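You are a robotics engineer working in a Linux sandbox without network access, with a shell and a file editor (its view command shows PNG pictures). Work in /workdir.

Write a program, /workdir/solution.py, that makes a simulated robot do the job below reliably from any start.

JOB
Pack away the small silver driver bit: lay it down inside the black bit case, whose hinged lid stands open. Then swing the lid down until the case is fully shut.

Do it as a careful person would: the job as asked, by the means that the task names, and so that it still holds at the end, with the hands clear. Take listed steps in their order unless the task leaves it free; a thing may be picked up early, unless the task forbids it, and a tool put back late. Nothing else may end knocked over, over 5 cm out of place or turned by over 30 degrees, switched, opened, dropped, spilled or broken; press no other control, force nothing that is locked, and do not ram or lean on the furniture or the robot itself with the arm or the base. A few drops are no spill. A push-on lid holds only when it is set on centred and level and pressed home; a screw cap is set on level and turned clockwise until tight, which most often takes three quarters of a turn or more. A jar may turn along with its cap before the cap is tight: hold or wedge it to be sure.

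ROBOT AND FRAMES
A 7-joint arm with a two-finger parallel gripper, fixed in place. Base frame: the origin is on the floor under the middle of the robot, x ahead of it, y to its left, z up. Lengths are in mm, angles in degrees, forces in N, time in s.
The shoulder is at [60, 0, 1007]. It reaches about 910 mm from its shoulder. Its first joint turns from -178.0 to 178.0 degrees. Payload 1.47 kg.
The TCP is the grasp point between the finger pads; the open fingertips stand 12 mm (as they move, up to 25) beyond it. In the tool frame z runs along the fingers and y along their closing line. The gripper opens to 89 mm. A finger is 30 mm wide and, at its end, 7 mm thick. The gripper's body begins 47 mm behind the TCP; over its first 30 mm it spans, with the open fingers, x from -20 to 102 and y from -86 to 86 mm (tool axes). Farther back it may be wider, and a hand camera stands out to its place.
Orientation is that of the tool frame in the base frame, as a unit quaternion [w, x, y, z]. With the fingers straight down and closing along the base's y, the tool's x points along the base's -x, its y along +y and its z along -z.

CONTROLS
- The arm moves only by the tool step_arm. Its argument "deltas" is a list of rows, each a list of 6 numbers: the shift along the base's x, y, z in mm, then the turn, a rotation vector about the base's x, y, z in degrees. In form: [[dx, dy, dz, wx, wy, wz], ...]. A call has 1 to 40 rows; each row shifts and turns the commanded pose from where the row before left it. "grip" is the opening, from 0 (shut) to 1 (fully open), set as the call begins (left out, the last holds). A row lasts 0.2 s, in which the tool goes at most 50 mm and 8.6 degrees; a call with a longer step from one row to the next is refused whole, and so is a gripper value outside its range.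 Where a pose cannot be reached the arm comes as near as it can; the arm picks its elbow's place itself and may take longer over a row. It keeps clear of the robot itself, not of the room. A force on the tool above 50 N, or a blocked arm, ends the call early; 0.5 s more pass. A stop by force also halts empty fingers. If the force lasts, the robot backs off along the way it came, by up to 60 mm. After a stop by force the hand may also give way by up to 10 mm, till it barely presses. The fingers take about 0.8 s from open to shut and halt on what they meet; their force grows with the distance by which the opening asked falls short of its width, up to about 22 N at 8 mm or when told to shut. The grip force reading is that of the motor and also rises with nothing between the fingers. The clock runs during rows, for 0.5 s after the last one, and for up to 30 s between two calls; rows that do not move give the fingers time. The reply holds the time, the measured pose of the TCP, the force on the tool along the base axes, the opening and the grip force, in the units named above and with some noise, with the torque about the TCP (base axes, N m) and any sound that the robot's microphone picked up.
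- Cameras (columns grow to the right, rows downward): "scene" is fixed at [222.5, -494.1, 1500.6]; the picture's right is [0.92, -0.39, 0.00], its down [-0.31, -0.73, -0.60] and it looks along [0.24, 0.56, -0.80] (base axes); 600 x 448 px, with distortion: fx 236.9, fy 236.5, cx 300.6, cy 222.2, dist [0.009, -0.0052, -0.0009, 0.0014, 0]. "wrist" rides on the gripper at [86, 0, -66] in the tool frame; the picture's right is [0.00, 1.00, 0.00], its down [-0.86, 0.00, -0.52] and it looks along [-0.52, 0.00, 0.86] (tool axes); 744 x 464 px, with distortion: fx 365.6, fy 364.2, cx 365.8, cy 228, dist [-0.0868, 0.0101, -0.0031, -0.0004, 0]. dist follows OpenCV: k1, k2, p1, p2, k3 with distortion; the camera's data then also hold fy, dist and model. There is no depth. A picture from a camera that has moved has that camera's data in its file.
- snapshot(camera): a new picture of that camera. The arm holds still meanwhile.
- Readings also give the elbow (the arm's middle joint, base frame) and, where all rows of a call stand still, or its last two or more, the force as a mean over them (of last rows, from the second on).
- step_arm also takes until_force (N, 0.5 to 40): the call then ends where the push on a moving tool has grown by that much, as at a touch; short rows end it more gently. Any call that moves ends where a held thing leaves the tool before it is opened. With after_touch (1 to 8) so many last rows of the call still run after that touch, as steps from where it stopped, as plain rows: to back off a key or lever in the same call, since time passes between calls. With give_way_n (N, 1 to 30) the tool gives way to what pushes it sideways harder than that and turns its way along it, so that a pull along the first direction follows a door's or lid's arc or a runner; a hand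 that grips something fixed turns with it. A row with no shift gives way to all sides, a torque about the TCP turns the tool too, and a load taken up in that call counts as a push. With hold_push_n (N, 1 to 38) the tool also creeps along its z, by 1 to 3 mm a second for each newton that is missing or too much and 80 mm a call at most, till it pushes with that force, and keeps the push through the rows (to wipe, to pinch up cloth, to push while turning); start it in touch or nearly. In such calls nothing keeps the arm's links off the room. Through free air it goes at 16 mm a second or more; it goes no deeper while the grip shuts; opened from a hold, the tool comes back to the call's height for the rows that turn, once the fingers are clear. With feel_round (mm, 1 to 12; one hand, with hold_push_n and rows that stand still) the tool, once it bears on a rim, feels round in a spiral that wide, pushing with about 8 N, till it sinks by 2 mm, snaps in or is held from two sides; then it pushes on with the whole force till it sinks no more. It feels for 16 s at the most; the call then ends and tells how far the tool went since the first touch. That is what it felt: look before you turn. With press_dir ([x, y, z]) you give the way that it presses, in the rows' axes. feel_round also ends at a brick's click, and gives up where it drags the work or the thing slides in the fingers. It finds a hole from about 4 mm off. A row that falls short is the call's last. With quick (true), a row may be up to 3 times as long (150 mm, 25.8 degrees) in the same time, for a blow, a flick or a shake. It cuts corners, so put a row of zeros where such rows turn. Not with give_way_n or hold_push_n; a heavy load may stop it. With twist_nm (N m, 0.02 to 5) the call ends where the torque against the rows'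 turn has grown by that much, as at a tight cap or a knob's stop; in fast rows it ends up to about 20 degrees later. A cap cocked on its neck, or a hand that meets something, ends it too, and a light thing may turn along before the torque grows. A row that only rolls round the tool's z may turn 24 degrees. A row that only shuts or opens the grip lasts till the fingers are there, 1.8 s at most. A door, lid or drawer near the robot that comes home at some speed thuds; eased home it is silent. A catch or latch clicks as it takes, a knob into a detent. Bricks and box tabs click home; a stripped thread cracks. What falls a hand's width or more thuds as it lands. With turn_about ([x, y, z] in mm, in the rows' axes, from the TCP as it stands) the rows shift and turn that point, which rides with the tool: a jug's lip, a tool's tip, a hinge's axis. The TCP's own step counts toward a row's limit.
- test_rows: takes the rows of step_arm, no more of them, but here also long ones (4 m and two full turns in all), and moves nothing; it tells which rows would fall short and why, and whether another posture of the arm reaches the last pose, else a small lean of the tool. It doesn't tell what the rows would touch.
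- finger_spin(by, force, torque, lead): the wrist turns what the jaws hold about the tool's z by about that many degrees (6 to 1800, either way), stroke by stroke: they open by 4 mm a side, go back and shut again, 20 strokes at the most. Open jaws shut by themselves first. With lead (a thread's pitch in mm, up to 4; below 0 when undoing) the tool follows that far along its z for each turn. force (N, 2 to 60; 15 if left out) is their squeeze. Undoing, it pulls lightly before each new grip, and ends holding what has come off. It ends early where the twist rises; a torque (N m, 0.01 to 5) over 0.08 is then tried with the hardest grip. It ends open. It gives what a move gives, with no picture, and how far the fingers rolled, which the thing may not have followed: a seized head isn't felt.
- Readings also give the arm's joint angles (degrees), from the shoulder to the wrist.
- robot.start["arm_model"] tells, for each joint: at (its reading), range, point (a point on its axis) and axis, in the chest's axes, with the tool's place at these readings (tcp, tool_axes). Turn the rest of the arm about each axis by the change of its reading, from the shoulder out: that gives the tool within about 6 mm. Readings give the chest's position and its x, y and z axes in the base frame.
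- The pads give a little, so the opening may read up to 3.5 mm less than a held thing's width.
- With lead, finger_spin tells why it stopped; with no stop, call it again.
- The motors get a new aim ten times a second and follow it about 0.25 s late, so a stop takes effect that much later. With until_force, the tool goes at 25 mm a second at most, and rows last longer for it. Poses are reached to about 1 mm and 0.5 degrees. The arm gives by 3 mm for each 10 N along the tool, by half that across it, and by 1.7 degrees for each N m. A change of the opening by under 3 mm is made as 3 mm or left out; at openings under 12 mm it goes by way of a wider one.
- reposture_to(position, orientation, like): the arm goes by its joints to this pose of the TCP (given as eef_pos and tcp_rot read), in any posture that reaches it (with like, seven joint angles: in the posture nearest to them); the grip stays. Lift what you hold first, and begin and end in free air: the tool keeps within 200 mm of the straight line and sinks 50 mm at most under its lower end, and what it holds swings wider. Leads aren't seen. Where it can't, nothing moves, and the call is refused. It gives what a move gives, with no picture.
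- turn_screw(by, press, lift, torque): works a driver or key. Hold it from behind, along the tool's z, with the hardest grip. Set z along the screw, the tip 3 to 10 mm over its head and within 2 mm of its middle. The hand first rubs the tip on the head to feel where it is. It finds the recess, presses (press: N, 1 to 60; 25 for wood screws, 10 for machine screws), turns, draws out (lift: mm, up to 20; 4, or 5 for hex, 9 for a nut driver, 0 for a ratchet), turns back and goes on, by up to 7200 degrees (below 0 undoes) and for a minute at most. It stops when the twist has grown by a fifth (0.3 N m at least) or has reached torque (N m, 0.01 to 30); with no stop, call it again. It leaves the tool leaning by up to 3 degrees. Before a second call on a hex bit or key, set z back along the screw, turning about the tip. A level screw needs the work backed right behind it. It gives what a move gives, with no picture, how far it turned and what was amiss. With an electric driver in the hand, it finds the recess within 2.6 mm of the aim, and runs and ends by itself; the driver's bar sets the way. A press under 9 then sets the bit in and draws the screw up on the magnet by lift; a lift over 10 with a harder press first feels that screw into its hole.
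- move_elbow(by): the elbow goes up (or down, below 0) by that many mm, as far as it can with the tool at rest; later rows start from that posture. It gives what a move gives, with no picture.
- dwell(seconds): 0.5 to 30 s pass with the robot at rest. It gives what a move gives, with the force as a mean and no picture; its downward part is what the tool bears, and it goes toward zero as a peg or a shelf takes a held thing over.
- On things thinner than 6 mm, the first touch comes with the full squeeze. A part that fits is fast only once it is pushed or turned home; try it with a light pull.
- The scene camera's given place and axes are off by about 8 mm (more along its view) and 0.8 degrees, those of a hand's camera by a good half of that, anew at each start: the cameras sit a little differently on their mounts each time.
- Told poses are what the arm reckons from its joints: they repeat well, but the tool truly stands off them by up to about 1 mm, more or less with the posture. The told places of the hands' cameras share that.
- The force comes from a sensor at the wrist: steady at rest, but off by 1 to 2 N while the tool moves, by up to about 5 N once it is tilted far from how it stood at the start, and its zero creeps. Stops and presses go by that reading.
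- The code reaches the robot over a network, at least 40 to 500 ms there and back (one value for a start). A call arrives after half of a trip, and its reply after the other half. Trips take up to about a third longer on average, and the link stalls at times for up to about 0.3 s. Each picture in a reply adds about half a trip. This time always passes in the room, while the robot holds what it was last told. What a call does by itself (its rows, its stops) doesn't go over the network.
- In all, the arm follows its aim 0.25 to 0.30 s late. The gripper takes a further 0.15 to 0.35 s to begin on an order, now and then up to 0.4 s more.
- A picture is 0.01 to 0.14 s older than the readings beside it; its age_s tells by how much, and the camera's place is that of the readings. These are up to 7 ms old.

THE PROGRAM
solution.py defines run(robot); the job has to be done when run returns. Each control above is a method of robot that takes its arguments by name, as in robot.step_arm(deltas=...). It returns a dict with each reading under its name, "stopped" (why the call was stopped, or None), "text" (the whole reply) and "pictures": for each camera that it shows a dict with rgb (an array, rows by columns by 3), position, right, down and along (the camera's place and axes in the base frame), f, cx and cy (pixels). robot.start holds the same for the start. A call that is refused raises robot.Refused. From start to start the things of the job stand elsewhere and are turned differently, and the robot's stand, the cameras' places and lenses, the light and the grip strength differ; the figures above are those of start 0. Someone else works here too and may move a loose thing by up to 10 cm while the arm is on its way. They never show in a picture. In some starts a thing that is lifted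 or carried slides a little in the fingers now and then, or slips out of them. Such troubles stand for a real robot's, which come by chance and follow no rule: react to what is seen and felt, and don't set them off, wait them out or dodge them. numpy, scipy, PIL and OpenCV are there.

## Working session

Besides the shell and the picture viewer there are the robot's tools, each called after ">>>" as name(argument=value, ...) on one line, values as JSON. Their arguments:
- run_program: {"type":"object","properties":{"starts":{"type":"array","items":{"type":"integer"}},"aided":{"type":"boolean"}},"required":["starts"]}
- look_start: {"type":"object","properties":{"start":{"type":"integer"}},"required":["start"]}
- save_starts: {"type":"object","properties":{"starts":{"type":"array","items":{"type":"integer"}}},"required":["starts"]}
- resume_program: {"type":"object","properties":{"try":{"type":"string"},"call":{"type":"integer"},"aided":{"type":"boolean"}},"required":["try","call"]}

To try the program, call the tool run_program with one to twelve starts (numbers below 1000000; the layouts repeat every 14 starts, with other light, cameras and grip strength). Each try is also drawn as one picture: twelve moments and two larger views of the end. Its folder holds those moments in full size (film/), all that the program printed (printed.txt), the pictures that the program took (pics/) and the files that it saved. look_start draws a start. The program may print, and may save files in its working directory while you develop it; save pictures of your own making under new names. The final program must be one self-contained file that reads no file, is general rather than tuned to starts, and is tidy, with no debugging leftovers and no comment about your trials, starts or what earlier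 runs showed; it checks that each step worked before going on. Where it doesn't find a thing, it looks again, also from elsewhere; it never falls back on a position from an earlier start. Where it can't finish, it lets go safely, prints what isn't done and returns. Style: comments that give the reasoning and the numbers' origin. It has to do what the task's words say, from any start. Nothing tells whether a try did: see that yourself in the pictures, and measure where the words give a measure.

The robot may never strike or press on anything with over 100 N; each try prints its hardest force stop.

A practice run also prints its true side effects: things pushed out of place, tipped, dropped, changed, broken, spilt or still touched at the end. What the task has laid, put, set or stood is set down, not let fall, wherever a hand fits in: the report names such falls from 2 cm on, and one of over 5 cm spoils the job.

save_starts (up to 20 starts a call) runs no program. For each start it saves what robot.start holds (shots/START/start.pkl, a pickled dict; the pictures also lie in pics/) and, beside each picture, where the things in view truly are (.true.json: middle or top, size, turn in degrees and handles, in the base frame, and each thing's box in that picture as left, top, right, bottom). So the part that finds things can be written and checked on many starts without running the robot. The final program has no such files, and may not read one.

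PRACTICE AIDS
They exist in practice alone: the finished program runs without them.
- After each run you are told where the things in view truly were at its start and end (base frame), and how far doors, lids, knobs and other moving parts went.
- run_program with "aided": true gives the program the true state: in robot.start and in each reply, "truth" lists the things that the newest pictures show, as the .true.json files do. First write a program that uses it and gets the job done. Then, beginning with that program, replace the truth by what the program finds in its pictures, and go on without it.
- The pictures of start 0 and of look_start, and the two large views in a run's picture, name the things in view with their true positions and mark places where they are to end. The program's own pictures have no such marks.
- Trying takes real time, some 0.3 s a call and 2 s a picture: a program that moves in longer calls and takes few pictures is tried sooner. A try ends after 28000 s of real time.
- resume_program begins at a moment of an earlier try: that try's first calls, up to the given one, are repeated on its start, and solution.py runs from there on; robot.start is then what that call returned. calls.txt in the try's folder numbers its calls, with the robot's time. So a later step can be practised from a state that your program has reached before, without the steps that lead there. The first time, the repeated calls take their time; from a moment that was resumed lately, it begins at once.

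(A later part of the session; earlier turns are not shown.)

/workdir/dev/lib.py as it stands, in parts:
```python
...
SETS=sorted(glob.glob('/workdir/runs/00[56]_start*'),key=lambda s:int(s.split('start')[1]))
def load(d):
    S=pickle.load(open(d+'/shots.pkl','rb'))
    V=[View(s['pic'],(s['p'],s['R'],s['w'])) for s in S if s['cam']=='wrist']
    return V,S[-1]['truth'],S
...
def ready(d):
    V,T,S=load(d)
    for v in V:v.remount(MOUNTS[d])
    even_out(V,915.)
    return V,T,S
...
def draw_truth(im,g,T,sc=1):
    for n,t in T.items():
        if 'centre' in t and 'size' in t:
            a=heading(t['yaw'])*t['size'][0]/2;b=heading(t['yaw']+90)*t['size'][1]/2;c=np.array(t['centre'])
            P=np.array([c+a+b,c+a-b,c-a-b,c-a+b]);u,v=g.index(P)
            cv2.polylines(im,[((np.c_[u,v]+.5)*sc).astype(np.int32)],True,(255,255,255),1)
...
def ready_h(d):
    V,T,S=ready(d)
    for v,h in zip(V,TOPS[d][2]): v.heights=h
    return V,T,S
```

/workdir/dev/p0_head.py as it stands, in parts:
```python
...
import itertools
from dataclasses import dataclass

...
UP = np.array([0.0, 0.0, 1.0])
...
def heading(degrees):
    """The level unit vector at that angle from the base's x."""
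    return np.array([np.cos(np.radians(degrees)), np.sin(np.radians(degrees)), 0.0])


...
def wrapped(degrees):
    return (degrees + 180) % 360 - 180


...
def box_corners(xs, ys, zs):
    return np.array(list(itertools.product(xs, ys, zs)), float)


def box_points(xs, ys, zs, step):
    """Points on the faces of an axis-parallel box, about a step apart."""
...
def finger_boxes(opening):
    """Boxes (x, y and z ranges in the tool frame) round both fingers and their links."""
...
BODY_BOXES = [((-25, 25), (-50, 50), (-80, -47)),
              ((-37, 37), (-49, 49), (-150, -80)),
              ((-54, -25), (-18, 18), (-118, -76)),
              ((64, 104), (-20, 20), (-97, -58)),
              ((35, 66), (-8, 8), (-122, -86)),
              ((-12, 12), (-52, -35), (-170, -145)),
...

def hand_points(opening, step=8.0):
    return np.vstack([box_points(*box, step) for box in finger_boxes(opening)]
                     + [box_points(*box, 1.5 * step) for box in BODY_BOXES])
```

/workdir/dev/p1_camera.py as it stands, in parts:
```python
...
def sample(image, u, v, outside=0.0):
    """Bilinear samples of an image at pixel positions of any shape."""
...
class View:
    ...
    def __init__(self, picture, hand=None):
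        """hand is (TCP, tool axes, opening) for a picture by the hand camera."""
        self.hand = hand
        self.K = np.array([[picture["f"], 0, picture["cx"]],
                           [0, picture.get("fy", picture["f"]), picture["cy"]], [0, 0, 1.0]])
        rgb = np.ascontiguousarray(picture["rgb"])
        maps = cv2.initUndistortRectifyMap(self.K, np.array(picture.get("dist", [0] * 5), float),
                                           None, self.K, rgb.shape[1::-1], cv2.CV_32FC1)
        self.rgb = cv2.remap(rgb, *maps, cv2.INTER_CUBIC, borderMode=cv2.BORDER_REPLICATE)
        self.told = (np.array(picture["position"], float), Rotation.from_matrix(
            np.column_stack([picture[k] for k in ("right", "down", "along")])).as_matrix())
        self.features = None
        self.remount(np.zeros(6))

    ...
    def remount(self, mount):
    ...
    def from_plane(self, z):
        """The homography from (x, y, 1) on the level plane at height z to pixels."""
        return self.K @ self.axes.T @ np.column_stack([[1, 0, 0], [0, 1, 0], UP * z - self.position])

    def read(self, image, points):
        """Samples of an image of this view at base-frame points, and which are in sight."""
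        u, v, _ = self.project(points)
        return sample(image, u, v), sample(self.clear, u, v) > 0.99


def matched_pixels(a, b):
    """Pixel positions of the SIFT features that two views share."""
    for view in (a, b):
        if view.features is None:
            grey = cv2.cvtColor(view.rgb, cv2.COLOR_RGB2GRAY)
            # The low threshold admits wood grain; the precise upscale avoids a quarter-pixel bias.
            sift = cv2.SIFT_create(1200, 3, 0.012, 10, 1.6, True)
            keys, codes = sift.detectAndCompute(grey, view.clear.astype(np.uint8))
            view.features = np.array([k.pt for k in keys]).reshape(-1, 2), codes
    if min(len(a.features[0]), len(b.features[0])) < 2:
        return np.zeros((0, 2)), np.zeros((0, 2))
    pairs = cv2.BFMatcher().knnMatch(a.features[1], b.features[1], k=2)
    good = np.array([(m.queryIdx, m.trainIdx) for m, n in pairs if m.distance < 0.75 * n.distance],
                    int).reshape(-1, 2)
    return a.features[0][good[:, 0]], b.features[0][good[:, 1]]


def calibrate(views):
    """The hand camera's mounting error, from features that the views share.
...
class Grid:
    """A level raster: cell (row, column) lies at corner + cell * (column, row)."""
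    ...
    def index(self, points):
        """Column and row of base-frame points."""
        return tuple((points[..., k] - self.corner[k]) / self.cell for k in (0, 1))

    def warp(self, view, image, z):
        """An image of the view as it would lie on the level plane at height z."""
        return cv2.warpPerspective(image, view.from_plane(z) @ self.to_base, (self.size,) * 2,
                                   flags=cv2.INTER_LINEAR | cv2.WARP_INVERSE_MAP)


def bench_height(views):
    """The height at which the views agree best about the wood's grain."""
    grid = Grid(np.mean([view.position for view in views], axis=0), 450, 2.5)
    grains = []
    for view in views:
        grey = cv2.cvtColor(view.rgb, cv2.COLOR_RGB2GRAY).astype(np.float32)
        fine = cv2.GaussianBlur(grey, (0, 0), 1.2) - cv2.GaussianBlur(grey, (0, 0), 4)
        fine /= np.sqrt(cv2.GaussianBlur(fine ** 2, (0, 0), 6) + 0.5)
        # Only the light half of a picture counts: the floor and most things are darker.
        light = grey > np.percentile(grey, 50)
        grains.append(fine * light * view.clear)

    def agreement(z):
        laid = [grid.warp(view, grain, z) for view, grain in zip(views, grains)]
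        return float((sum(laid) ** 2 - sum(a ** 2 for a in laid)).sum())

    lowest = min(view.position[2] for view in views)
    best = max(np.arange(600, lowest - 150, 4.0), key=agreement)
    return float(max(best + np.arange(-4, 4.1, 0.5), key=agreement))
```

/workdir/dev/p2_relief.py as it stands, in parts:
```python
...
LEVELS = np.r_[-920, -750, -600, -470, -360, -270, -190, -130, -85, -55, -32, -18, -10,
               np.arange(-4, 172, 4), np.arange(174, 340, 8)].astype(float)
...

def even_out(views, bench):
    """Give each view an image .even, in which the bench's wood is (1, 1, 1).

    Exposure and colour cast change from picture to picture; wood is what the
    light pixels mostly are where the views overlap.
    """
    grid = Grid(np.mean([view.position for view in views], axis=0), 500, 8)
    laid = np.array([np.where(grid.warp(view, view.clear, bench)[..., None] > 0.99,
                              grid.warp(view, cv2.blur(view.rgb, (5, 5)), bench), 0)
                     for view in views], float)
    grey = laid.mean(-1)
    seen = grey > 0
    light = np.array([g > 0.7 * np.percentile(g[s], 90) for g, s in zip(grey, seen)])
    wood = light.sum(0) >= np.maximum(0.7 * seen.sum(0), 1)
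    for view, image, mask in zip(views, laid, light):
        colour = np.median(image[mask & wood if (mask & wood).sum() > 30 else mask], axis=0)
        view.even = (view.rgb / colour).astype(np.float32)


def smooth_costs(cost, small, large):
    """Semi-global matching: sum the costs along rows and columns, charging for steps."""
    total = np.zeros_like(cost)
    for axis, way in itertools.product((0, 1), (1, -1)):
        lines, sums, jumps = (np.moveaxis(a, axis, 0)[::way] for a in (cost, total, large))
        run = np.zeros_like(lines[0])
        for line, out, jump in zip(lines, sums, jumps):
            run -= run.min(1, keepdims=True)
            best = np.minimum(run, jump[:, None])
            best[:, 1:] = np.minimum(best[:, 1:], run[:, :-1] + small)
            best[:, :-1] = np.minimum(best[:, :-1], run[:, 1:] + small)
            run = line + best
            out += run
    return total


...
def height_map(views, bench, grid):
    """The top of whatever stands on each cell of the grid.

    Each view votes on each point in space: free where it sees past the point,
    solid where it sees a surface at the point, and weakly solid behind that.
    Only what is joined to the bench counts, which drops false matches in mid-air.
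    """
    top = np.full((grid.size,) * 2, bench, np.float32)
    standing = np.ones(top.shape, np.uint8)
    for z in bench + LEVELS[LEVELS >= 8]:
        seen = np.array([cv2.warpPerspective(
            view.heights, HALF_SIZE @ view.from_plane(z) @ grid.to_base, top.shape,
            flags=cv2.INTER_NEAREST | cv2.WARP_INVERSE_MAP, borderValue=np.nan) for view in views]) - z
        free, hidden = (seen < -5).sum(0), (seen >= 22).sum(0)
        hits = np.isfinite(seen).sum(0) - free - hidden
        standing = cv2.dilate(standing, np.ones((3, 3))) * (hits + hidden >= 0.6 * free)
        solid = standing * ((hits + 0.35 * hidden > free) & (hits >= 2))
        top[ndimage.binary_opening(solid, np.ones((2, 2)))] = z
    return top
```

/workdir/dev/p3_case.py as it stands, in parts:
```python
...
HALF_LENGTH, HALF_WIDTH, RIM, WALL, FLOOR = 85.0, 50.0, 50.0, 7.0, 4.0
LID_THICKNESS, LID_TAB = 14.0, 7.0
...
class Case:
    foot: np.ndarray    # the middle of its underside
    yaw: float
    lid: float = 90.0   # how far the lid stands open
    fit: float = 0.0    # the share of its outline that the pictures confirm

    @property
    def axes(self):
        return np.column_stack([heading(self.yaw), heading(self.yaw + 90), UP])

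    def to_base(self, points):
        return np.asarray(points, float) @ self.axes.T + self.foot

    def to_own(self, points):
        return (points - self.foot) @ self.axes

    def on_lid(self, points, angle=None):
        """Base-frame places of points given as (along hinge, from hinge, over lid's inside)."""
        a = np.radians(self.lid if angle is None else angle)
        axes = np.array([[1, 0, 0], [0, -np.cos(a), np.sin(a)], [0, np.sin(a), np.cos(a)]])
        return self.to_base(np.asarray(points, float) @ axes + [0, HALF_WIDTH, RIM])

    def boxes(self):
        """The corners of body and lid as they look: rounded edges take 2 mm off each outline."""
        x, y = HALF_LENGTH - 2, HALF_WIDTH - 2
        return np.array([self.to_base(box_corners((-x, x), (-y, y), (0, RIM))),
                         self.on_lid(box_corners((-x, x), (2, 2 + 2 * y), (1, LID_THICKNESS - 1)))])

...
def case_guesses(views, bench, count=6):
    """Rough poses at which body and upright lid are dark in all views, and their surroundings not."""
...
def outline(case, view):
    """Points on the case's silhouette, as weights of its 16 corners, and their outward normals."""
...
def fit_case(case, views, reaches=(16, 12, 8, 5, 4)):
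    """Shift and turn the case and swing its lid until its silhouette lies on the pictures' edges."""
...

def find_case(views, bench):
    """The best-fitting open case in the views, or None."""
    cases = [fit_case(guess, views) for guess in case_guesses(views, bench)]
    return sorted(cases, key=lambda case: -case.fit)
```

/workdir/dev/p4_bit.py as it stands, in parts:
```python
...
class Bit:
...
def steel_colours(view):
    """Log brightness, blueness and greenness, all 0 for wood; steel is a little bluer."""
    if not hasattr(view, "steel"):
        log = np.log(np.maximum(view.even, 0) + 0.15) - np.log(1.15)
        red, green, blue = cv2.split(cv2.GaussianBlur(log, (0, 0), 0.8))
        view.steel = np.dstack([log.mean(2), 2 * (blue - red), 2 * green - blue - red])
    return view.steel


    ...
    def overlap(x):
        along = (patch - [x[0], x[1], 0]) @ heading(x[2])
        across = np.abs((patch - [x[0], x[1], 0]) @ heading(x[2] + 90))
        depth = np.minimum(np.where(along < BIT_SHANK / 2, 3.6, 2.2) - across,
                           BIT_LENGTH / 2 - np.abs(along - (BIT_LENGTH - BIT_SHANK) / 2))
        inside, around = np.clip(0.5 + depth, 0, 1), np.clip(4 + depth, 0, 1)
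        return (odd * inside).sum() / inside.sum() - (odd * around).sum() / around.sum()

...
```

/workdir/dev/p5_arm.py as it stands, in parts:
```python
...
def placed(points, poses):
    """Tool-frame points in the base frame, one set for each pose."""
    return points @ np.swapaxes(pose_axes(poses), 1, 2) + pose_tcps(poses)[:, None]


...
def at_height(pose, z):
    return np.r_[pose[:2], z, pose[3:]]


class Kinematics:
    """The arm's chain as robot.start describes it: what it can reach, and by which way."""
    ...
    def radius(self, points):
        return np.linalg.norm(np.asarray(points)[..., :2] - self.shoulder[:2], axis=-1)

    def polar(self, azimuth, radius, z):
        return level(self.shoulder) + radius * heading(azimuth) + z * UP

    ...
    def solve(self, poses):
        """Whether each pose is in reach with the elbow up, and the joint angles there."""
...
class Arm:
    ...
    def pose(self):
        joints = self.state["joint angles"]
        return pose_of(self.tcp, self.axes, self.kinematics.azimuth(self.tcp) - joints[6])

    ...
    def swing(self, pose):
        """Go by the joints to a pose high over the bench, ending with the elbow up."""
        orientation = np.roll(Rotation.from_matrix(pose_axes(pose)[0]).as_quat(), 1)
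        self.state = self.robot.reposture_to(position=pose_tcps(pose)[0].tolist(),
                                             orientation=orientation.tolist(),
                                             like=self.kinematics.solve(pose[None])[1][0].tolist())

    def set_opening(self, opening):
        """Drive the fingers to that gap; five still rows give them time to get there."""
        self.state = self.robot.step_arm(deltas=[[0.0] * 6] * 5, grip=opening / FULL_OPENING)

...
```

View /tmp/a.png

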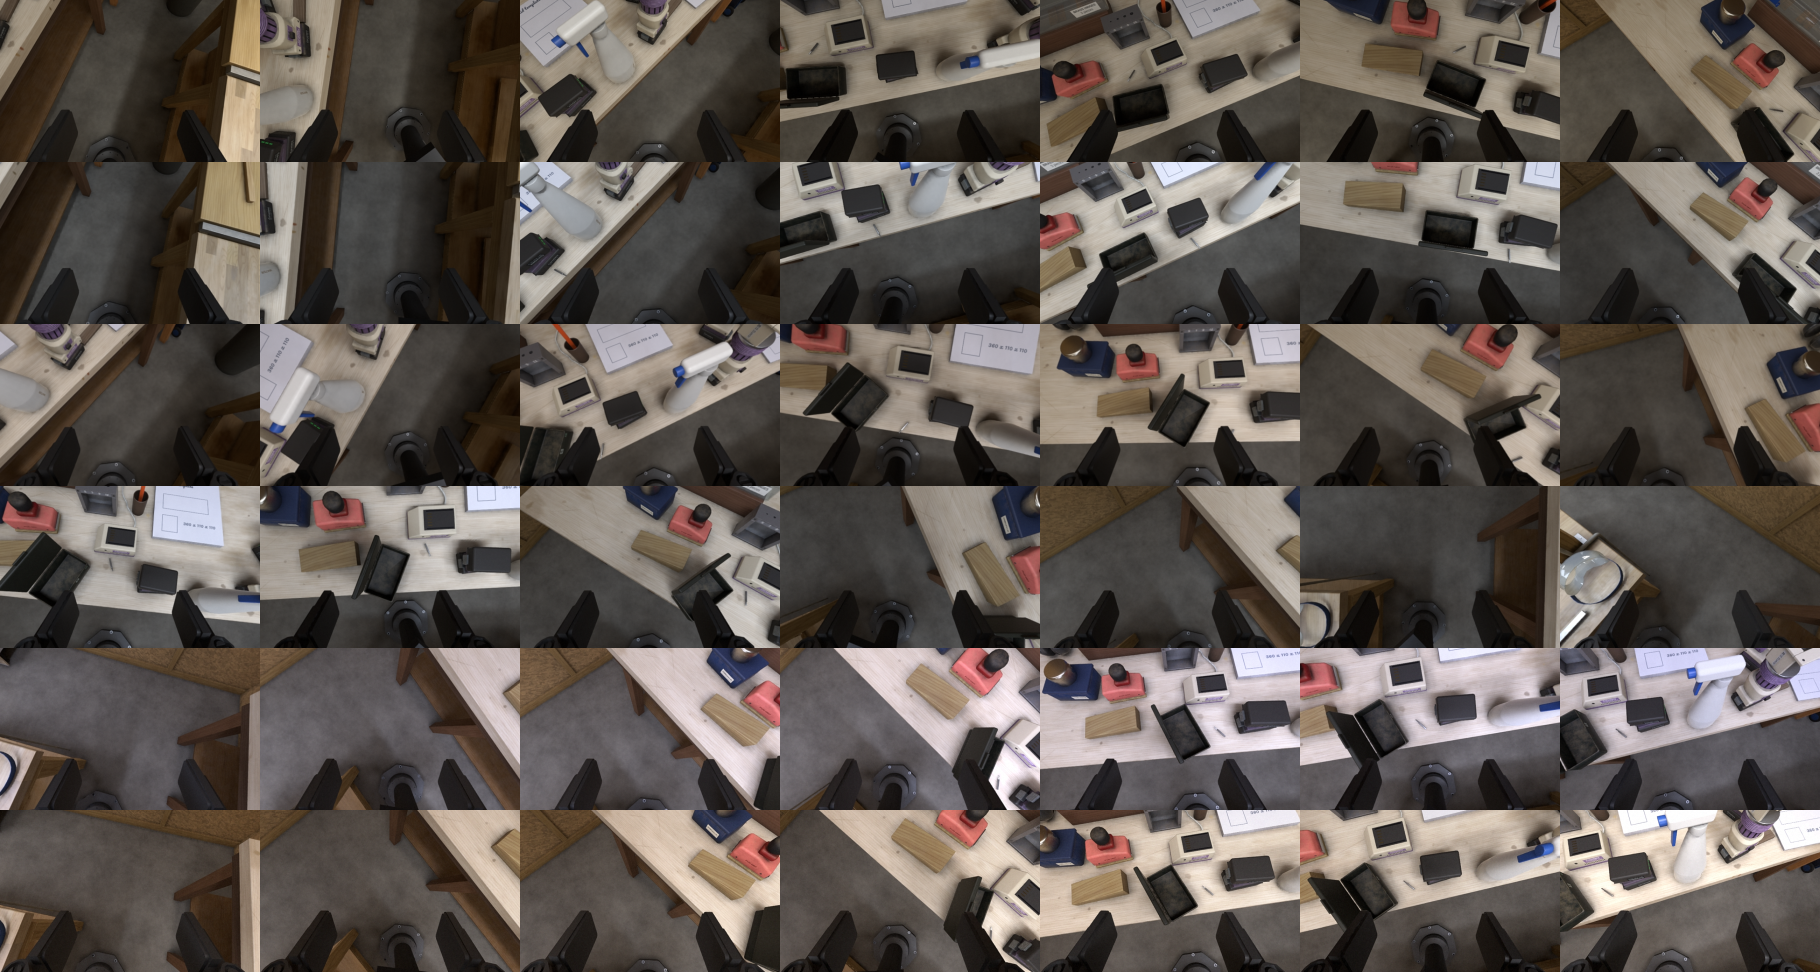

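```bash
cd /workdir/dev; python3 - <<'E'
s=open('p1_camera.py').read()
i=s.index('def bench_height')
s=s[:i]+'''def light_level(views):
    """The grey level that parts the bench's pale wood from the floor and from most things.

    Exposure varies by about a fifth from picture to picture; the floor is under half as bright.
    """
    return 0.6 * max(np.percentile(view.grey, 85) for view in views)


def bench_height(views):
    """The height at which the views agree best about the wood's grain."""
    grid = Grid(np.mean([view.position for view in views], axis=0), 550, 2.5)
    light, grains = light_level(views), []
    for view in views:
        grey = view.grey.astype(np.float32)
        fine = cv2.GaussianBlur(grey, (0, 0), 1.2) - cv2.GaussianBlur(grey, (0, 0), 4)
        fine /= np.sqrt(cv2.GaussianBlur(fine ** 2, (0, 0), 6) + 0.5)
        grains.append(fine * (grey > light) * view.clear)

    def agreement(z):
        laid = [grid.warp(view, grain, z) for view, grain in zip(views, grains)]
        return float((sum(laid) ** 2 - sum(a ** 2 for a in laid)).sum())

    lowest = min(view.position[2] for view in views)
    best = max(np.arange(600, lowest - 150, 4.0), key=agreement)
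    return float(max(best + np.arange(-4, 4.1, 0.5), key=agreement))


def even_out(views, bench):
    """Give each view an image .even, in which the bench's wood is (1, 1, 1).

    Exposure and colour cast change from picture to picture; wood is what the
    light pixels mostly are where the views overlap.
    """
    grid = Grid(np.mean([view.position for view in views], axis=0), 600, 5)
    laid = np.array([np.where(grid.warp(view, view.clear, bench)[..., None] > 0.99,
                              grid.warp(view, cv2.blur(view.rgb, (5, 5)), bench), 0)
                     for view in views], float)
    seen, light = laid.any(-1), laid.mean(-1) > light_level(views)
    wood = light & (light.sum(0) >= 0.7 * seen.sum(0))
    for view, image, mask in zip(views, laid, wood):
        if view.even is None:
            colour = np.median(image[mask] if mask.sum() > 100 else laid[wood], axis=0)
            view.even = (view.rgb / colour).astype(np.float32)
'''
s=s.replace('''        self.features = None
''','''        self.grey = cv2.cvtColor(self.rgb, cv2.COLOR_RGB2GRAY)
        self.features = self.even = self.steel = self.heights = None  # worked out when needed
''').replace('''            grey = cv2.cvtColor(view.rgb, cv2.COLOR_RGB2GRAY)
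            # The low''','''            # The low''').replace("sift.detectAndCompute(grey,","sift.detectAndCompute(view.grey,")
open('p1_camera.py','w').write(s)
s=open('p2_relief.py').read()
i=s.index('def even_out');j=s.index('def smooth_costs')
s=s[:i]+s[j:]
open('p2_relief.py','w').write(s)
s=open('p4_bit.py').read()
s=s.replace('if not hasattr(view, "steel"):','if view.steel is None:')
open('p4_bit.py','w').write(s)
E
cat > /tmp/t.py <<'E'
exec(open('/workdir/dev/lib.py').read())
for d,sl in [('007_start14',slice(2,7)),('007_start14',slice(0,5)),('007_start8',slice(2,7)),('007_start17',slice(1,6)),('007_start19',slice(0,5)),('009_start1',slice(2,7)),('009_start1',slice(0,5)),('008_start15',slice(2,7))]:
    V,T,S=load('/workdir/runs/'+d);V=V[sl]
    t=time.time();m=calibrate(V)
    for v in V:v.remount(m)
    t1=time.time();b=bench_height(V);t2=time.time();even_out(V,b)
    cs=find_case(V,b);tc=T['bit case_in']
    print(d,m.round(1),b,round(t1-t,1),round(t2-t1,1),round(time.time()-t2,1),[(int(np.linalg.norm(c.foot[:2]-tc['top'][:2])),int(wrapped(c.yaw-tc['yaw'])),round(c.fit,2)) for c in cs[:3]])
E
python3 /tmp/t.py
```

```text
007_start14 [ 0.3 -2.  -0.1  0.5 -0.1 -0.2] 913.5 0.4 0.9 2.7 [(3, 0, 0.81), (26, 179, 0.54), (34, -83, 0.21)]
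007_start14 [0.  1.2 1.7 0.5 0.  0. ] 914.0 0.4 0.8 2.6 [(0, 0, 0.85), (43, -90, 0.52), (29, -178, 0.47)]
007_start8 [-0.9  1.3  2.2  0.   0.1  0.1] 913.5 0.4 0.9 2.5 [(0, 0, 0.93), (7, -179, 0.49), (45, -93, 0.38)]
007_start17 [ 1.7  3.5 -5.8 -0.  -0.   0.5] 917.0 0.4 0.9 2.8 [(2, 0, 0.86), (47, 89, 0.46), (22, 179, 0.45)]
007_start19 [ 2.1  1.  -5.4 -0.2  0.3  0.3] 915.0 0.5 1.1 2.5 [(3, 0, 0.78), (29, -179, 0.44), (35, -88, 0.31)]
009_start1 [ 0.7 -3.9  1.7 -0.1 -0.3 -0.1] 913.0 0.5 0.9 2.4 [(0, 0, 0.89), (0, 179, 0.55), (40, 89, 0.3)]
009_start1 [-2.  -1.4 -1.2  0.2 -0.2 -0.2] 915.0 0.4 0.9 2.7 [(1, 0, 0.96), (1, 179, 0.51), (40, 89, 0.28)]
008_start15 [ 1.2  6.1  2.5 -0.2 -0.7 -0.7] 915.0 0.4 0.8 2.6 [(0, 0, 0.89), (1, 179, 0.59), (26, 179, 0.41)]
```

```bash
cd /workdir/dev; cat > /tmp/t.py <<'E'
exec(open('/workdir/dev/lib.py').read())
def height_map(views, bench, grid):
    top = np.full((grid.size,) * 2, bench, np.float32)
    standing = np.ones(top.shape, np.uint8);tall=np.zeros(top.shape,bool)
    for z in bench + LEVELS[LEVELS >= 8]:
        seen = np.array([cv2.warpPerspective(
            view.heights, HALF_SIZE @ view.from_plane(z) @ grid.to_base, top.shape,
            flags=cv2.INTER_NEAREST | cv2.WARP_INVERSE_MAP, borderValue=np.nan) for view in views]) - z
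        free, hidden = (seen < -5).sum(0), (seen >= 22).sum(0)
        hits = np.isfinite(seen).sum(0) - free - hidden
        standing = cv2.dilate(standing, np.ones((3, 3))) * (hits + hidden >= 0.6 * free)
        solid = standing * ((hits + 0.35 * hidden > free) & (hits >= 2))
        solid = ndimage.binary_opening(solid, np.ones((2, 2) if z<bench+165 else (5,5)))
        if z>bench+70: solid=tall=solid|ndimage.binary_opening(tall&(hits+hidden>=free),np.ones((4,4)))
        top[solid] = z
    return top
ims=[]
for d in SETS:
    V,T,S=ready_h(d)
    m=(np.array(T['driver bit']['centre'])+T['bit case']['centre'])/2
    g=Grid(m,400,3)
    t=time.time();h=height_map(V,915.,g)
    im=cv2.resize(colour(h,-20,300),None,fx=1.4,fy=1.4,interpolation=cv2.INTER_NEAREST);draw_truth(im,g,T,1.4);ims.append(im)
ims.append(ims[0]*0)
cv2.imwrite('/tmp/a.png',np.vstack([np.hstack(ims[k:k+5]) for k in (0,5,10)]))
E
python3 /tmp/t.py
```

```text
(no output)
```

View /tmp/a.png

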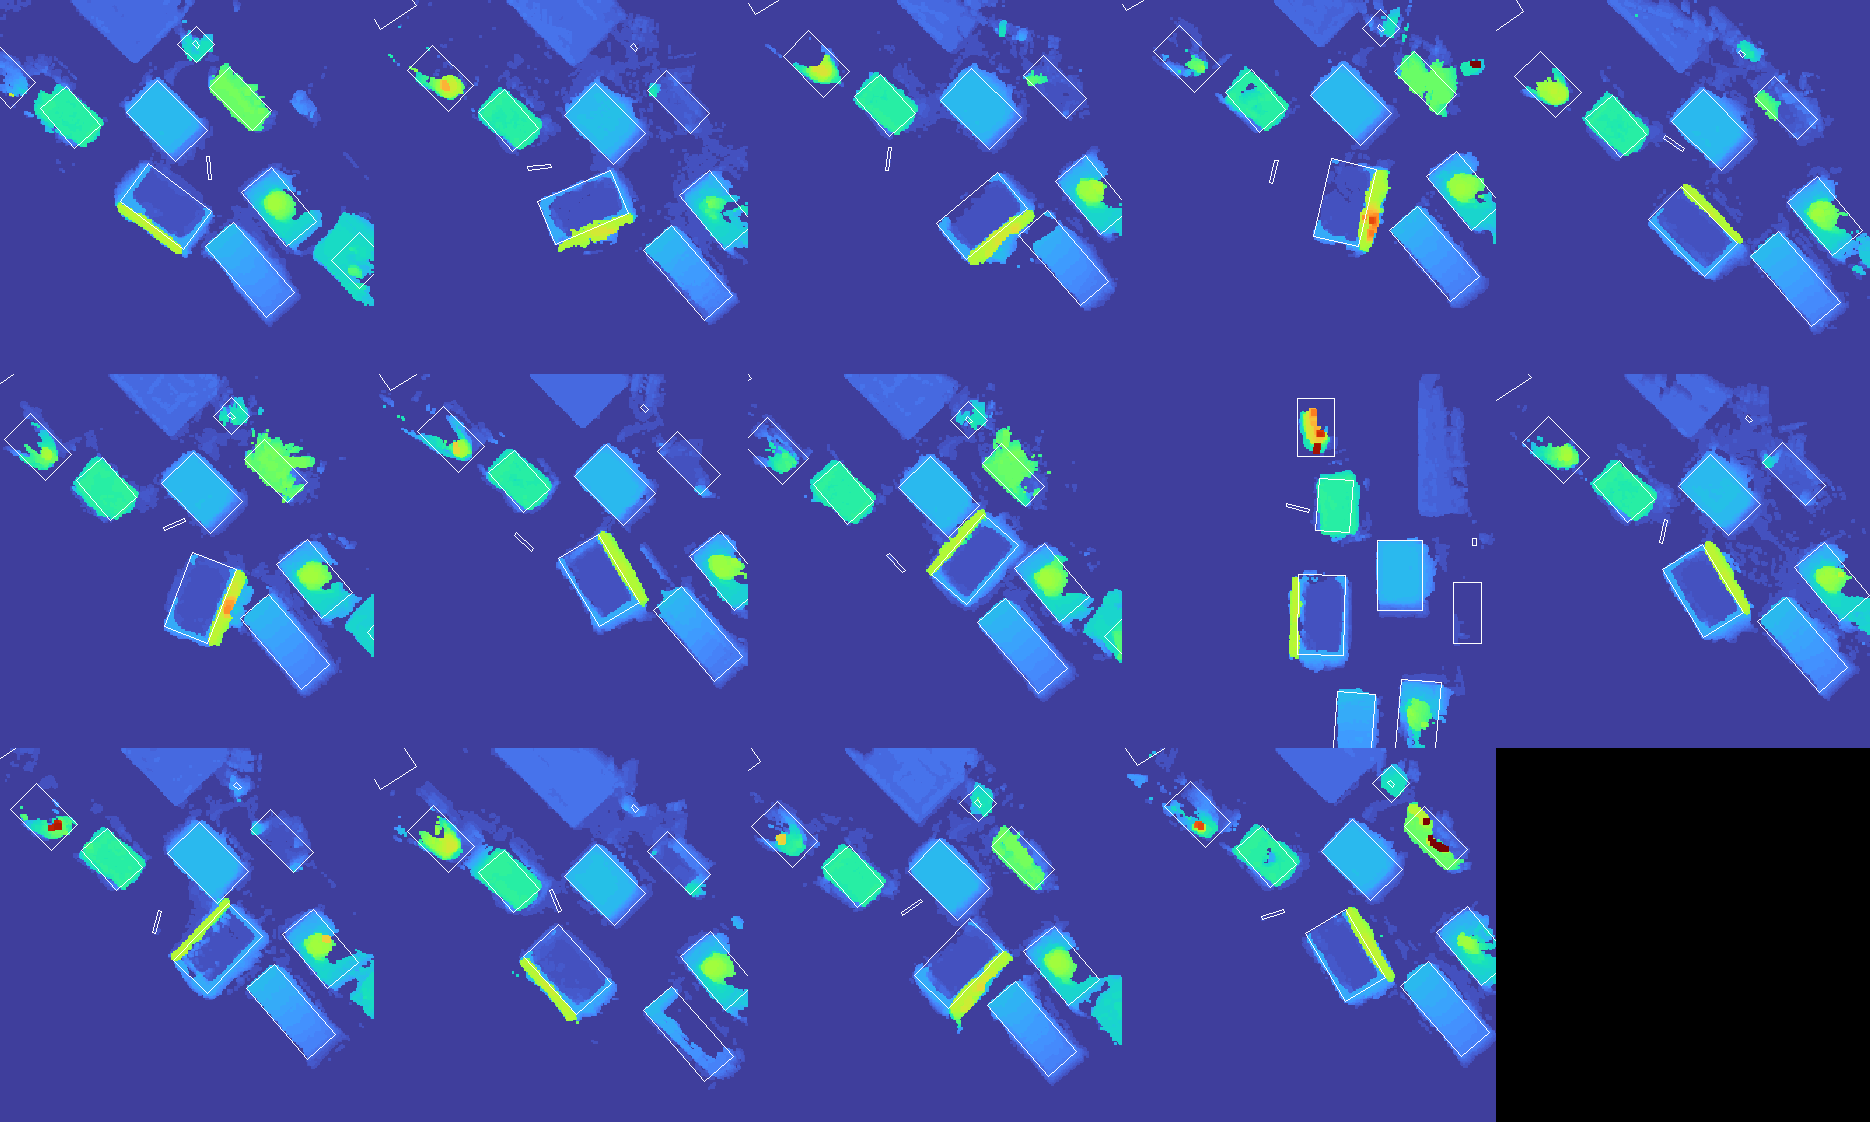

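```bash
cd /workdir/dev; python3 - <<'E'
s=open('p2_relief.py').read()
s=s.replace('''        top[ndimage.binary_opening(solid, np.ones((2, 2)))] = z
''','''        # High up, few views overlap, so it takes a wider patch to be believed.
        top[ndimage.binary_opening(solid, np.ones((2, 2) if z < bench + 165 else (5, 5)))] = z
''')
open('p2_relief.py','w').write(s)

s=open('p3_case.py').read()
i=s.index('def find_case')
s=s[:i]+'''def find_cases(views, bench):
    """What may be the open case in the views, the best-fitting first."""
    cases = [fit_case(guess, views) for guess in case_guesses(views, bench)]
    return sorted(cases, key=lambda case: -case.fit)


def lid_stands(case, grid, tops):
    """Whether the height map has a ridge where this case's lid would stand.

    From above, a case turned end for end has nearly the same outline.
    """
    ridge = case.on_lid([(x, 2 * HALF_WIDTH, LID_THICKNESS / 2) for x in range(-70, 71, 10)])
    found = sample(ndimage.maximum_filter(tops, 5), *grid.index(ridge))
    return np.median(np.abs(found - ridge[:, 2])) < 20
'''
open('p3_case.py','w').write(s)

s=open('p0_head.py').read()
i=s.index('def hand_points')
s=s[:i]+'''def hand_points(opening):
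    """Points on the outside of the whole hand, closer together on the fingers."""
    boxes = finger_boxes(opening) + BODY_BOXES
    points = np.vstack([box_points(*box, 15 if box in BODY_BOXES else 9) for box in boxes])
    low, high = np.moveaxis(np.array(boxes, float), 2, 0)
    return points[~((points[:, None] > low) & (points[:, None] < high)).all(2).any(1)]
'''
s=s.replace("from dataclasses import dataclass","from dataclasses import dataclass, replace")
open('p0_head.py','w').write(s)
E
cat > p6_room.py <<'E'


# ----------------------------------------------------------------- clearance

def box_distance(offsets, halves):
    """Signed distance to a box of these half sizes, for offsets from its middle."""
    beyond = np.abs(offsets) - halves
    return np.linalg.norm(np.maximum(beyond, 0), axis=-1) + np.minimum(beyond.max(-1), 0)


class Room:
    """What stands on the bench: the case by its measures, all else by the height map."""

    LAYER, FAR = 4.0, 40.0  # the field's spacing in height, and the distance that is plenty
    LOW = 14.0              # lower relief is the map's noise, or nothing that the hand could knock

    def __init__(self, bench, grid, tops, case):
        self.bench, self.grid, self.case = bench, grid, case
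        # The map blurs the case by some 10 mm and its lid's top by 25 mm; both are cut out.
        own = case.to_own(grid.points(bench))[..., :2]
        body = box_distance(own, (HALF_LENGTH, HALF_WIDTH))
        lid = box_distance(own - (0, HALF_WIDTH + LID_THICKNESS / 2), (HALF_LENGTH, LID_THICKNESS / 2))
        self.relief = np.where((np.minimum(body, lid) < 10) | ((lid < 25) & (tops > bench + 110)),
                               0, tops - bench).astype(np.float32)
        layers = []
        for z in np.arange(0, LEVELS[-1] + self.FAR, self.LAYER):
            solid = (self.relief >= max(z, self.LOW)).astype(np.uint8)
            outside, inside = (cv2.distanceTransform(mask, cv2.DIST_L2, 5) for mask in (1 - solid, solid))
            level_gap = np.minimum(np.where(solid, 0.5 - inside, outside - 0.5), 99) * grid.cell
            layers.append(np.maximum(level_gap, z - self.relief, where=solid > 0, out=level_gap))
        layers = np.array(layers)
        self.field = np.minimum(layers, self.FAR)
        for k in range(1, int(self.FAR / self.LAYER)):
            np.minimum(self.field[k:], np.hypot(np.maximum(layers[:-k], 0), k * self.LAYER),
                       out=self.field[k:])

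    def distance(self, points, lid=True):
        """How far points are from the nearest thing; the bench and the case's floor don't count."""
        column, row = self.grid.index(points)
        gap = ndimage.map_coordinates(self.field, [(points[..., 2] - self.bench) / self.LAYER, row, column],
                                      order=1, mode="nearest")
        own = self.case.to_own(points)
        rim = np.abs(box_distance(own[..., :2], (HALF_LENGTH - WALL / 2, HALF_WIDTH - WALL / 2)))
        gap = np.minimum(gap, box_distance(np.stack([rim, own[..., 2]], -1), (WALL / 2, RIM)))
        if lid:
            halves = np.array([HALF_LENGTH, HALF_WIDTH + LID_TAB / 2, LID_THICKNESS / 2])
            gap = np.minimum(gap, box_distance(self.case.to_lid(points) - halves * (0, 1, 1), halves))
        return gap

    def clearance(self, points, poses, lid=True):
        """The least distance of the tool-frame points from any thing, at each pose."""
        return np.concatenate([self.distance(placed(points, poses[k:k + 200]), lid).min(1)
                               for k in range(0, len(poses), 200)])


def crowding(clearance):
    """The cost of passing near a thing.  Map and hand are known to about 4 mm between them."""
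    return (0.1 * np.maximum(30 - clearance, 0) + np.maximum(12 - clearance, 0)
            + 4 * np.maximum(4 - clearance, 0))
E
python3 - <<'E'
s=open('/workdir/dev/p3_case.py').read()
old=s[s.index('    def on_lid'):s.index('    def boxes')]
new='''    @property
    def lid_axes(self):
        """Along the hinge, from the hinge to the lid's free edge, and out of the lid's top."""
        c, s = np.cos(np.radians(self.lid)), np.sin(np.radians(self.lid))
        return self.axes @ np.array([[1, 0, 0], [0, -c, s], [0, s, c]])

    def on_lid(self, points):
        return np.asarray(points, float) @ self.lid_axes.T + self.to_base([0, HALF_WIDTH, RIM])

    def to_lid(self, points):
        return (points - self.to_base([0, HALF_WIDTH, RIM])) @ self.lid_axes

'''
s=s.replace(old,new)
open('/workdir/dev/p3_case.py','w').write(s)
E
cat > p7_plan.py <<'E'


# ------------------------------------------------------------------ planning

OVER_LID = 195.0      # a fingertip height that clears the upright lid (157 mm) with the bit in hand
MOST_TWIST = 160.0    # of the hand's bearing from straight outward: the last joint stops at 175
RELEASE_OPENING = 14.0


@dataclass
class Grasp:
    pose: np.ndarray
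    opening: float
    pitch: float        # the hand's tilt along the bit, which has to be the same at laying it down
    bit_ends: np.ndarray  # in the tool frame


def standing_poses(kinematics, spots, yaws, pitches, rolls, opening):
    """Poses with the lowest corner of the fingers on the ground at each spot.

    Pitch tilts the hand along the fingers' width, roll along their closing line.
    Gives the poses and which of them the arm can take.
    """
    azimuth = kinematics.azimuth(spots)
    twist = wrapped(yaws - azimuth)
    c, s = np.cos(np.radians(yaws)), np.sin(np.radians(yaws))
    poses = np.c_[spots, azimuth + twist, rolls * c - pitches * s, rolls * s + pitches * c]
    tips = np.vstack([box_corners(*box) for box in finger_boxes(opening)])
    poses[:, 2] += spots[:, 2] - placed(tips, poses)[..., 2].min(1)
    return poses, kinematics.solve(poses)[0] & (np.abs(twist) < MOST_TWIST)


def way_up(kinematics, room, pose):
    """The stops from a pose among the things to the free air: straight up, then up and inward."""
    over = at_height(pose, room.bench + OVER_LID)
    gate = kinematics.polar(kinematics.azimuth(pose), min(kinematics.radius(pose), 480),
                            kinematics.shoulder[2] + 250)
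    return over, np.r_[gate, pose[3], 0, 0]


def cheapest(kinematics, room, points, poses, costs, tries=12):
    """Which pose costs least, counting how near things come to the hand on the way to it."""
    at_pose = costs + crowding(room.clearance(points, poses))
    totals = {}
    for k in np.argsort(at_pose)[:tries]:
        route = kinematics.route(poses[k], *way_up(kinematics, room, poses[k]))
        gap = -np.inf if route is None else room.clearance(points, route).min()
        if gap > -3:  # the map draws things a few millimetres too wide
            totals[k] = costs[k] + crowding(gap)
    return min(totals, key=totals.get, default=None)


def plan_grasp(kinematics, room, bit):
    """How to pinch the bit across its shank: upright and in the middle, as far as there is room."""
    side, skew, slide, pitch, roll = np.array(list(itertools.product(
        (0, 180), (0, -12, 12), (0, -5, 5, -10, 10), range(-21, 22, 7), range(-12, 13, 4))), float).T
    # A pitched hand grips with its low corner, so that is what goes to the shank's middle.
    along = slide - np.clip(pitch, -10, 10) * np.cos(np.radians(side))
    spots = bit.centre - UP * BIT_THICKNESS / 2 + np.outer(along, heading(bit.yaw))
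    costs = 0.3 * np.abs(skew) + 0.25 * np.abs(slide) + 0.35 * np.abs(pitch) + 0.8 * np.abs(roll)
    for opening in (20.0, 15.0):
        poses, usable = standing_poses(kinematics, spots, bit.yaw + side + skew, pitch, roll, opening)
        usable &= np.abs(skew) * (opening < 20) == 0
        if not usable.any():
            return None
        k = cheapest(kinematics, room, hand_points(opening), poses[usable], costs[usable])
        if k is not None:
            k = np.flatnonzero(usable)[k]
            print(opening, side[k], skew[k], slide[k], pitch[k], roll[k], room.clearance(hand_points(opening), poses[k:k+1]).round(1), round(poses[k,3]-kinematics.azimuth(poses[k])))
E
cat > /tmp/t.py <<'E'
exec(open('/workdir/dev/lib.py').read())
st=pickle.load(open('/workdir/shots/19/start.pkl','rb'));k=Kinematics(st)
print(len(hand_points(20)))
out={}
for i,d in enumerate(SETS):
    V,T,S=ready_h(d)
    tb=T['driver bit'];tc=T['bit case']
    m=(np.array(tb['centre'])+tc['centre'])/2
    g=Grid(m,400,3);h=height_map(V,915.,g)
    case=Case(np.array([*tc['centre'][:2],915.]),tc['yaw']);bit=Bit(np.array(tb['centre'])-6.5*heading(tb['yaw']),tb['yaw'])
    out[i]=(g.corner+400,h,case.foot,case.yaw,bit.centre,bit.yaw)
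    t=time.time();room=Room(915.,g,h,case);t1=time.time()
    print('layout',i,lid_stands(case,g,h),lid_stands(replace(case,yaw=case.yaw+180),g,h))
    plan_grasp(k,room,bit);print(round(t1-t,1),round(time.time()-t1,1))
pickle.dump(out,open('/workdir/dev/rooms.pkl','wb'))
E
python3 /tmp/t.py
```

```text
1233
layout 0 True False
20.0 0.0 0.0 0.0 0.0 0.0 [24.3] 126
15.0 0.0 0.0 0.0 0.0 0.0 [26.] 126
0.4 1.9
layout 1 True False
20.0 180.0 12.0 0.0 -21.0 0.0 [9.1] -122
15.0 180.0 0.0 10.0 -21.0 0.0 [8.3] -135
0.4 2.1
layout 2 True False
20.0 0.0 0.0 5.0 7.0 0.0 [13.1] 159
15.0 0.0 0.0 5.0 7.0 0.0 [13.1] 159
0.3 2.0
layout 3 True False
20.0 0.0 0.0 0.0 0.0 0.0 [29.1] 155
15.0 0.0 0.0 0.0 0.0 0.0 [29.1] 155
0.3 1.9
layout 4 True False
20.0 0.0 0.0 -10.0 0.0 -12.0 [1.7] 87
15.0 0.0 0.0 -10.0 0.0 -12.0 [1.9] 87
0.3 1.9
layout 5 True False
20.0 180.0 -12.0 5.0 0.0 0.0 [12.7] 12
15.0 0.0 0.0 10.0 0.0 0.0 [10.9] -156
0.4 2.0
layout 6 True False
20.0 0.0 0.0 5.0 0.0 0.0 [11.3] 93
15.0 0.0 0.0 5.0 0.0 0.0 [11.3] 93
0.3 2.1
layout 7 True False
20.0 180.0 0.0 5.0 0.0 0.0 [15.5] 92
15.0 180.0 0.0 5.0 0.0 0.0 [15.5] 92
0.4 2.2
layout 8 True False
20.0 0.0 0.0 10.0 14.0 0.0 [14.] -147
15.0 0.0 0.0 10.0 14.0 0.0 [14.] -147
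0.3 2.2
layout 9 True False
20.0 180.0 0.0 -10.0 0.0 0.0 [9.9] 157
15.0 180.0 0.0 -10.0 0.0 0.0 [9.9] 157
0.4 1.9
layout 10 True False
20.0 180.0 0.0 0.0 0.0 0.0 [12.2] -27
15.0 180.0 0.0 0.0 0.0 0.0 [12.2] -27
0.4 2.1
layout 11 True False
20.0 180.0 0.0 -10.0 7.0 -4.0 [6.8] 118
15.0 180.0 0.0 -10.0 7.0 -4.0 [7.7] 118
0.4 2.1
layout 12 True False
20.0 0.0 0.0 0.0 0.0 0.0 [14.9] 15
15.0 0.0 0.0 0.0 0.0 0.0 [14.9] 15
0.4 2.0
layout 13 True False
20.0 0.0 0.0 -10.0 0.0 0.0 [13.9] 40
15.0 180.0 0.0 -10.0 0.0 0.0 [13.9] -140
0.3 2.2
```

```bash
cd /workdir/dev; cat > /tmp/t.py <<'E'
exec(open('/workdir/dev/lib.py').read())
R=pickle.load(open('rooms.pkl','rb'));ims=[]
for i in (1,2,4,5,6,8,9,11):
    c,h,foot,yaw,bc,by=R[i];g=Grid(c,400,3);case=Case(foot,yaw);room=Room(915.,g,h,case)
    V,T,S=ready(SETS[i])
    z=Grid(bc,110,0.5);P=z.points(915.)
    im=colour(sample(h,*g.index(P)),0,160);draw_truth(im,z,T)
    pose=np.r_[bc[:2],915,by,0,0];pts=placed(hand_points(20),pose)[0];d=room.distance(pts)
    print(i,d.min().round(1),hand_points(20)[d.argmin()].round(),(pts[d.argmin()]-[0,0,915]).round())
    for p,dd in zip(pts,d):
        if p[2]<915+110:
            u,v=z.index(p);cv2.circle(im,(int(u),int(v)),2 if dd<10 else 1,(0,0,255) if dd<10 else (255,255,255),-1)
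    ims.append(im)
cv2.imwrite('/tmp/a.png',np.vstack([np.hstack(ims[:4]),np.hstack(ims[4:])]))
E
python3 /tmp/t.py
```

```text
1 -5.9 [ -9.  58. -42.] [ 401. -518.   67.]
2 2.3 [-54.   6. -76.] [ 344. -542.  101.]
4 -10.0 [  8.  44. -25.] [ 507. -562.   50.]
5 2.1 [-16. -44. -25.] [ 471. -500.   50.]
6 9.9 [-37.  49. -80.] [ 406. -462.  105.]
8 -2.9 [-25. -50. -58.] [ 664. -230.   83.]
9 3.6 [ 25.  50. -47.] [ 362. -540.   72.]
11 -4.1 [ 64.  20. -58.] [ 414. -564.   83.]
```

View /tmp/a.png

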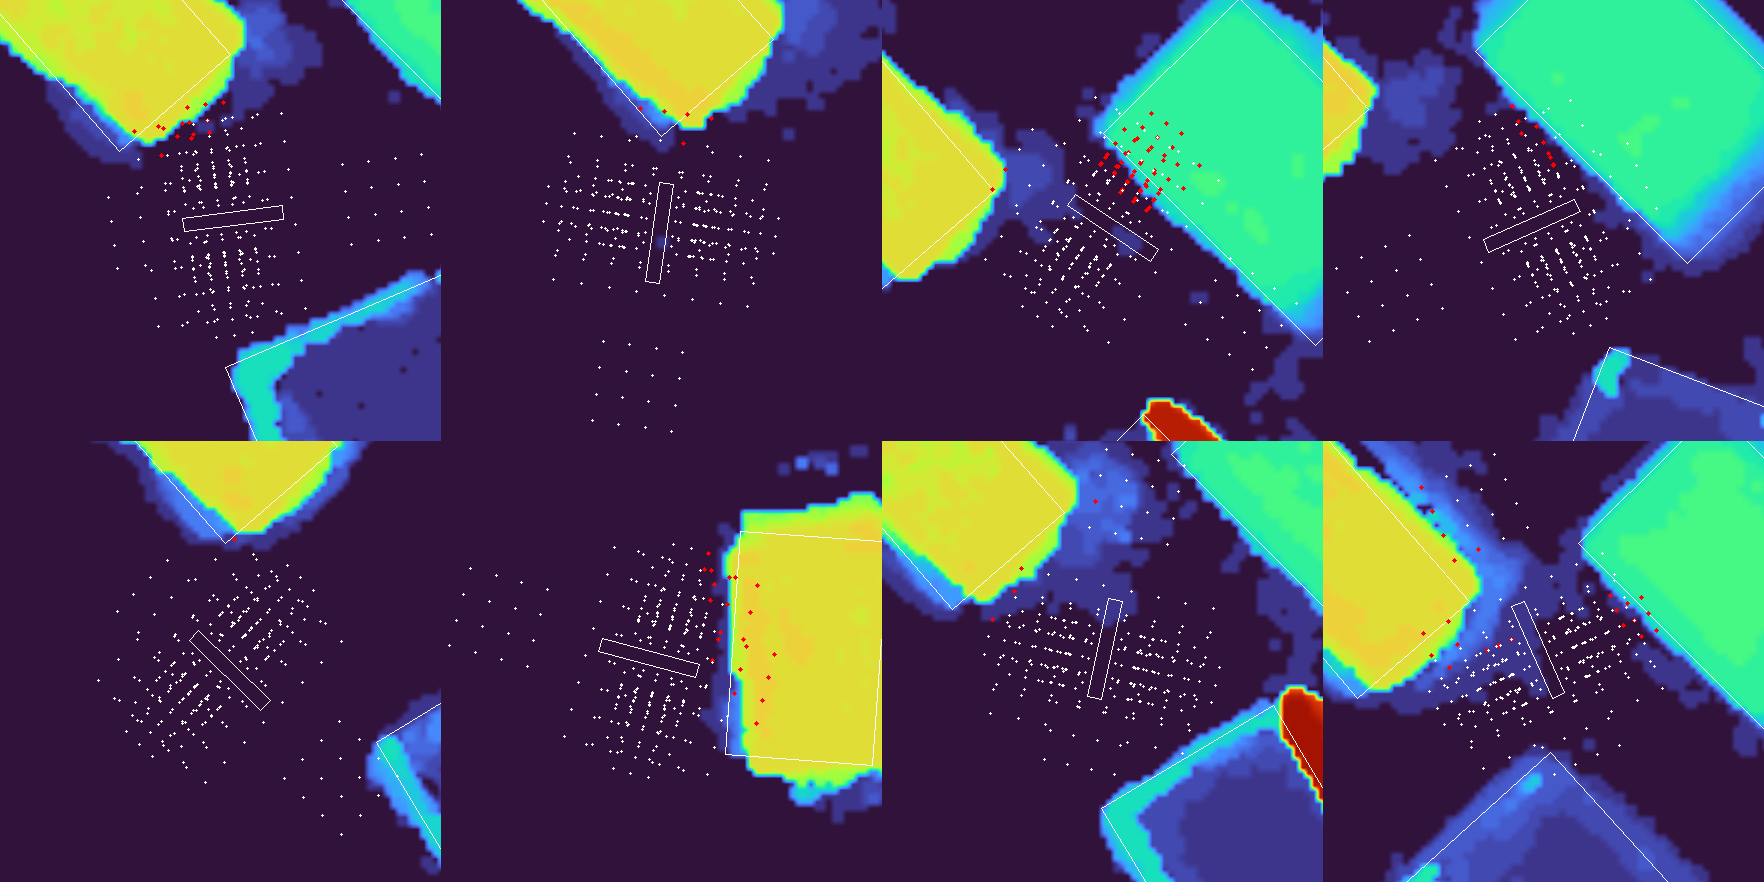

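```bash
cat > /workdir/solution.py <<'E'
import glob,pickle
for f in sorted(glob.glob('/workdir/dev/p[0-5]_*.py')): exec(compile(open(f).read(),f,'exec'))
def run(robot):
    a=Arm(robot);k=a.kinematics
    a.swing(np.r_[k.polar(0,350,1290),0,0,0])
    a.swing(np.r_[560,240,1100,90,0,0])
    a.set_opening(15);print(a.opening)
    def probe(x,yaw,z0,z1,y=240):
        a.go(np.r_[x,y,z0,yaw,0,0],step=25)
        ok=a.go(np.r_[x,y,z1,yaw,0,0],guard=2.0,step=4)
        p=a.pose;f=a.state['contact_force'];st=a.state['stopped'];tx=a.state['text']
        a.go(np.r_[x,y,min(z0,p[2]+15),yaw,0,0],step=25)
        return ok,p,f,st,tx
    ok,p,f,st,tx=probe(630,90,935,905);print(p.round(1),st,tx)
    z=p[2]
    for x in range(612,535,-3):
        ok,p,f,st,tx=probe(x,90,z+8,z-28);z=p[2]
        print(x,ok,round(915-p[2],1),round(p[0]-x,1),f)
        if 915-z>115:break
    a.go(np.r_[540,240,1000,90,0,0],step=25)
E
```

```text
(no output)
```

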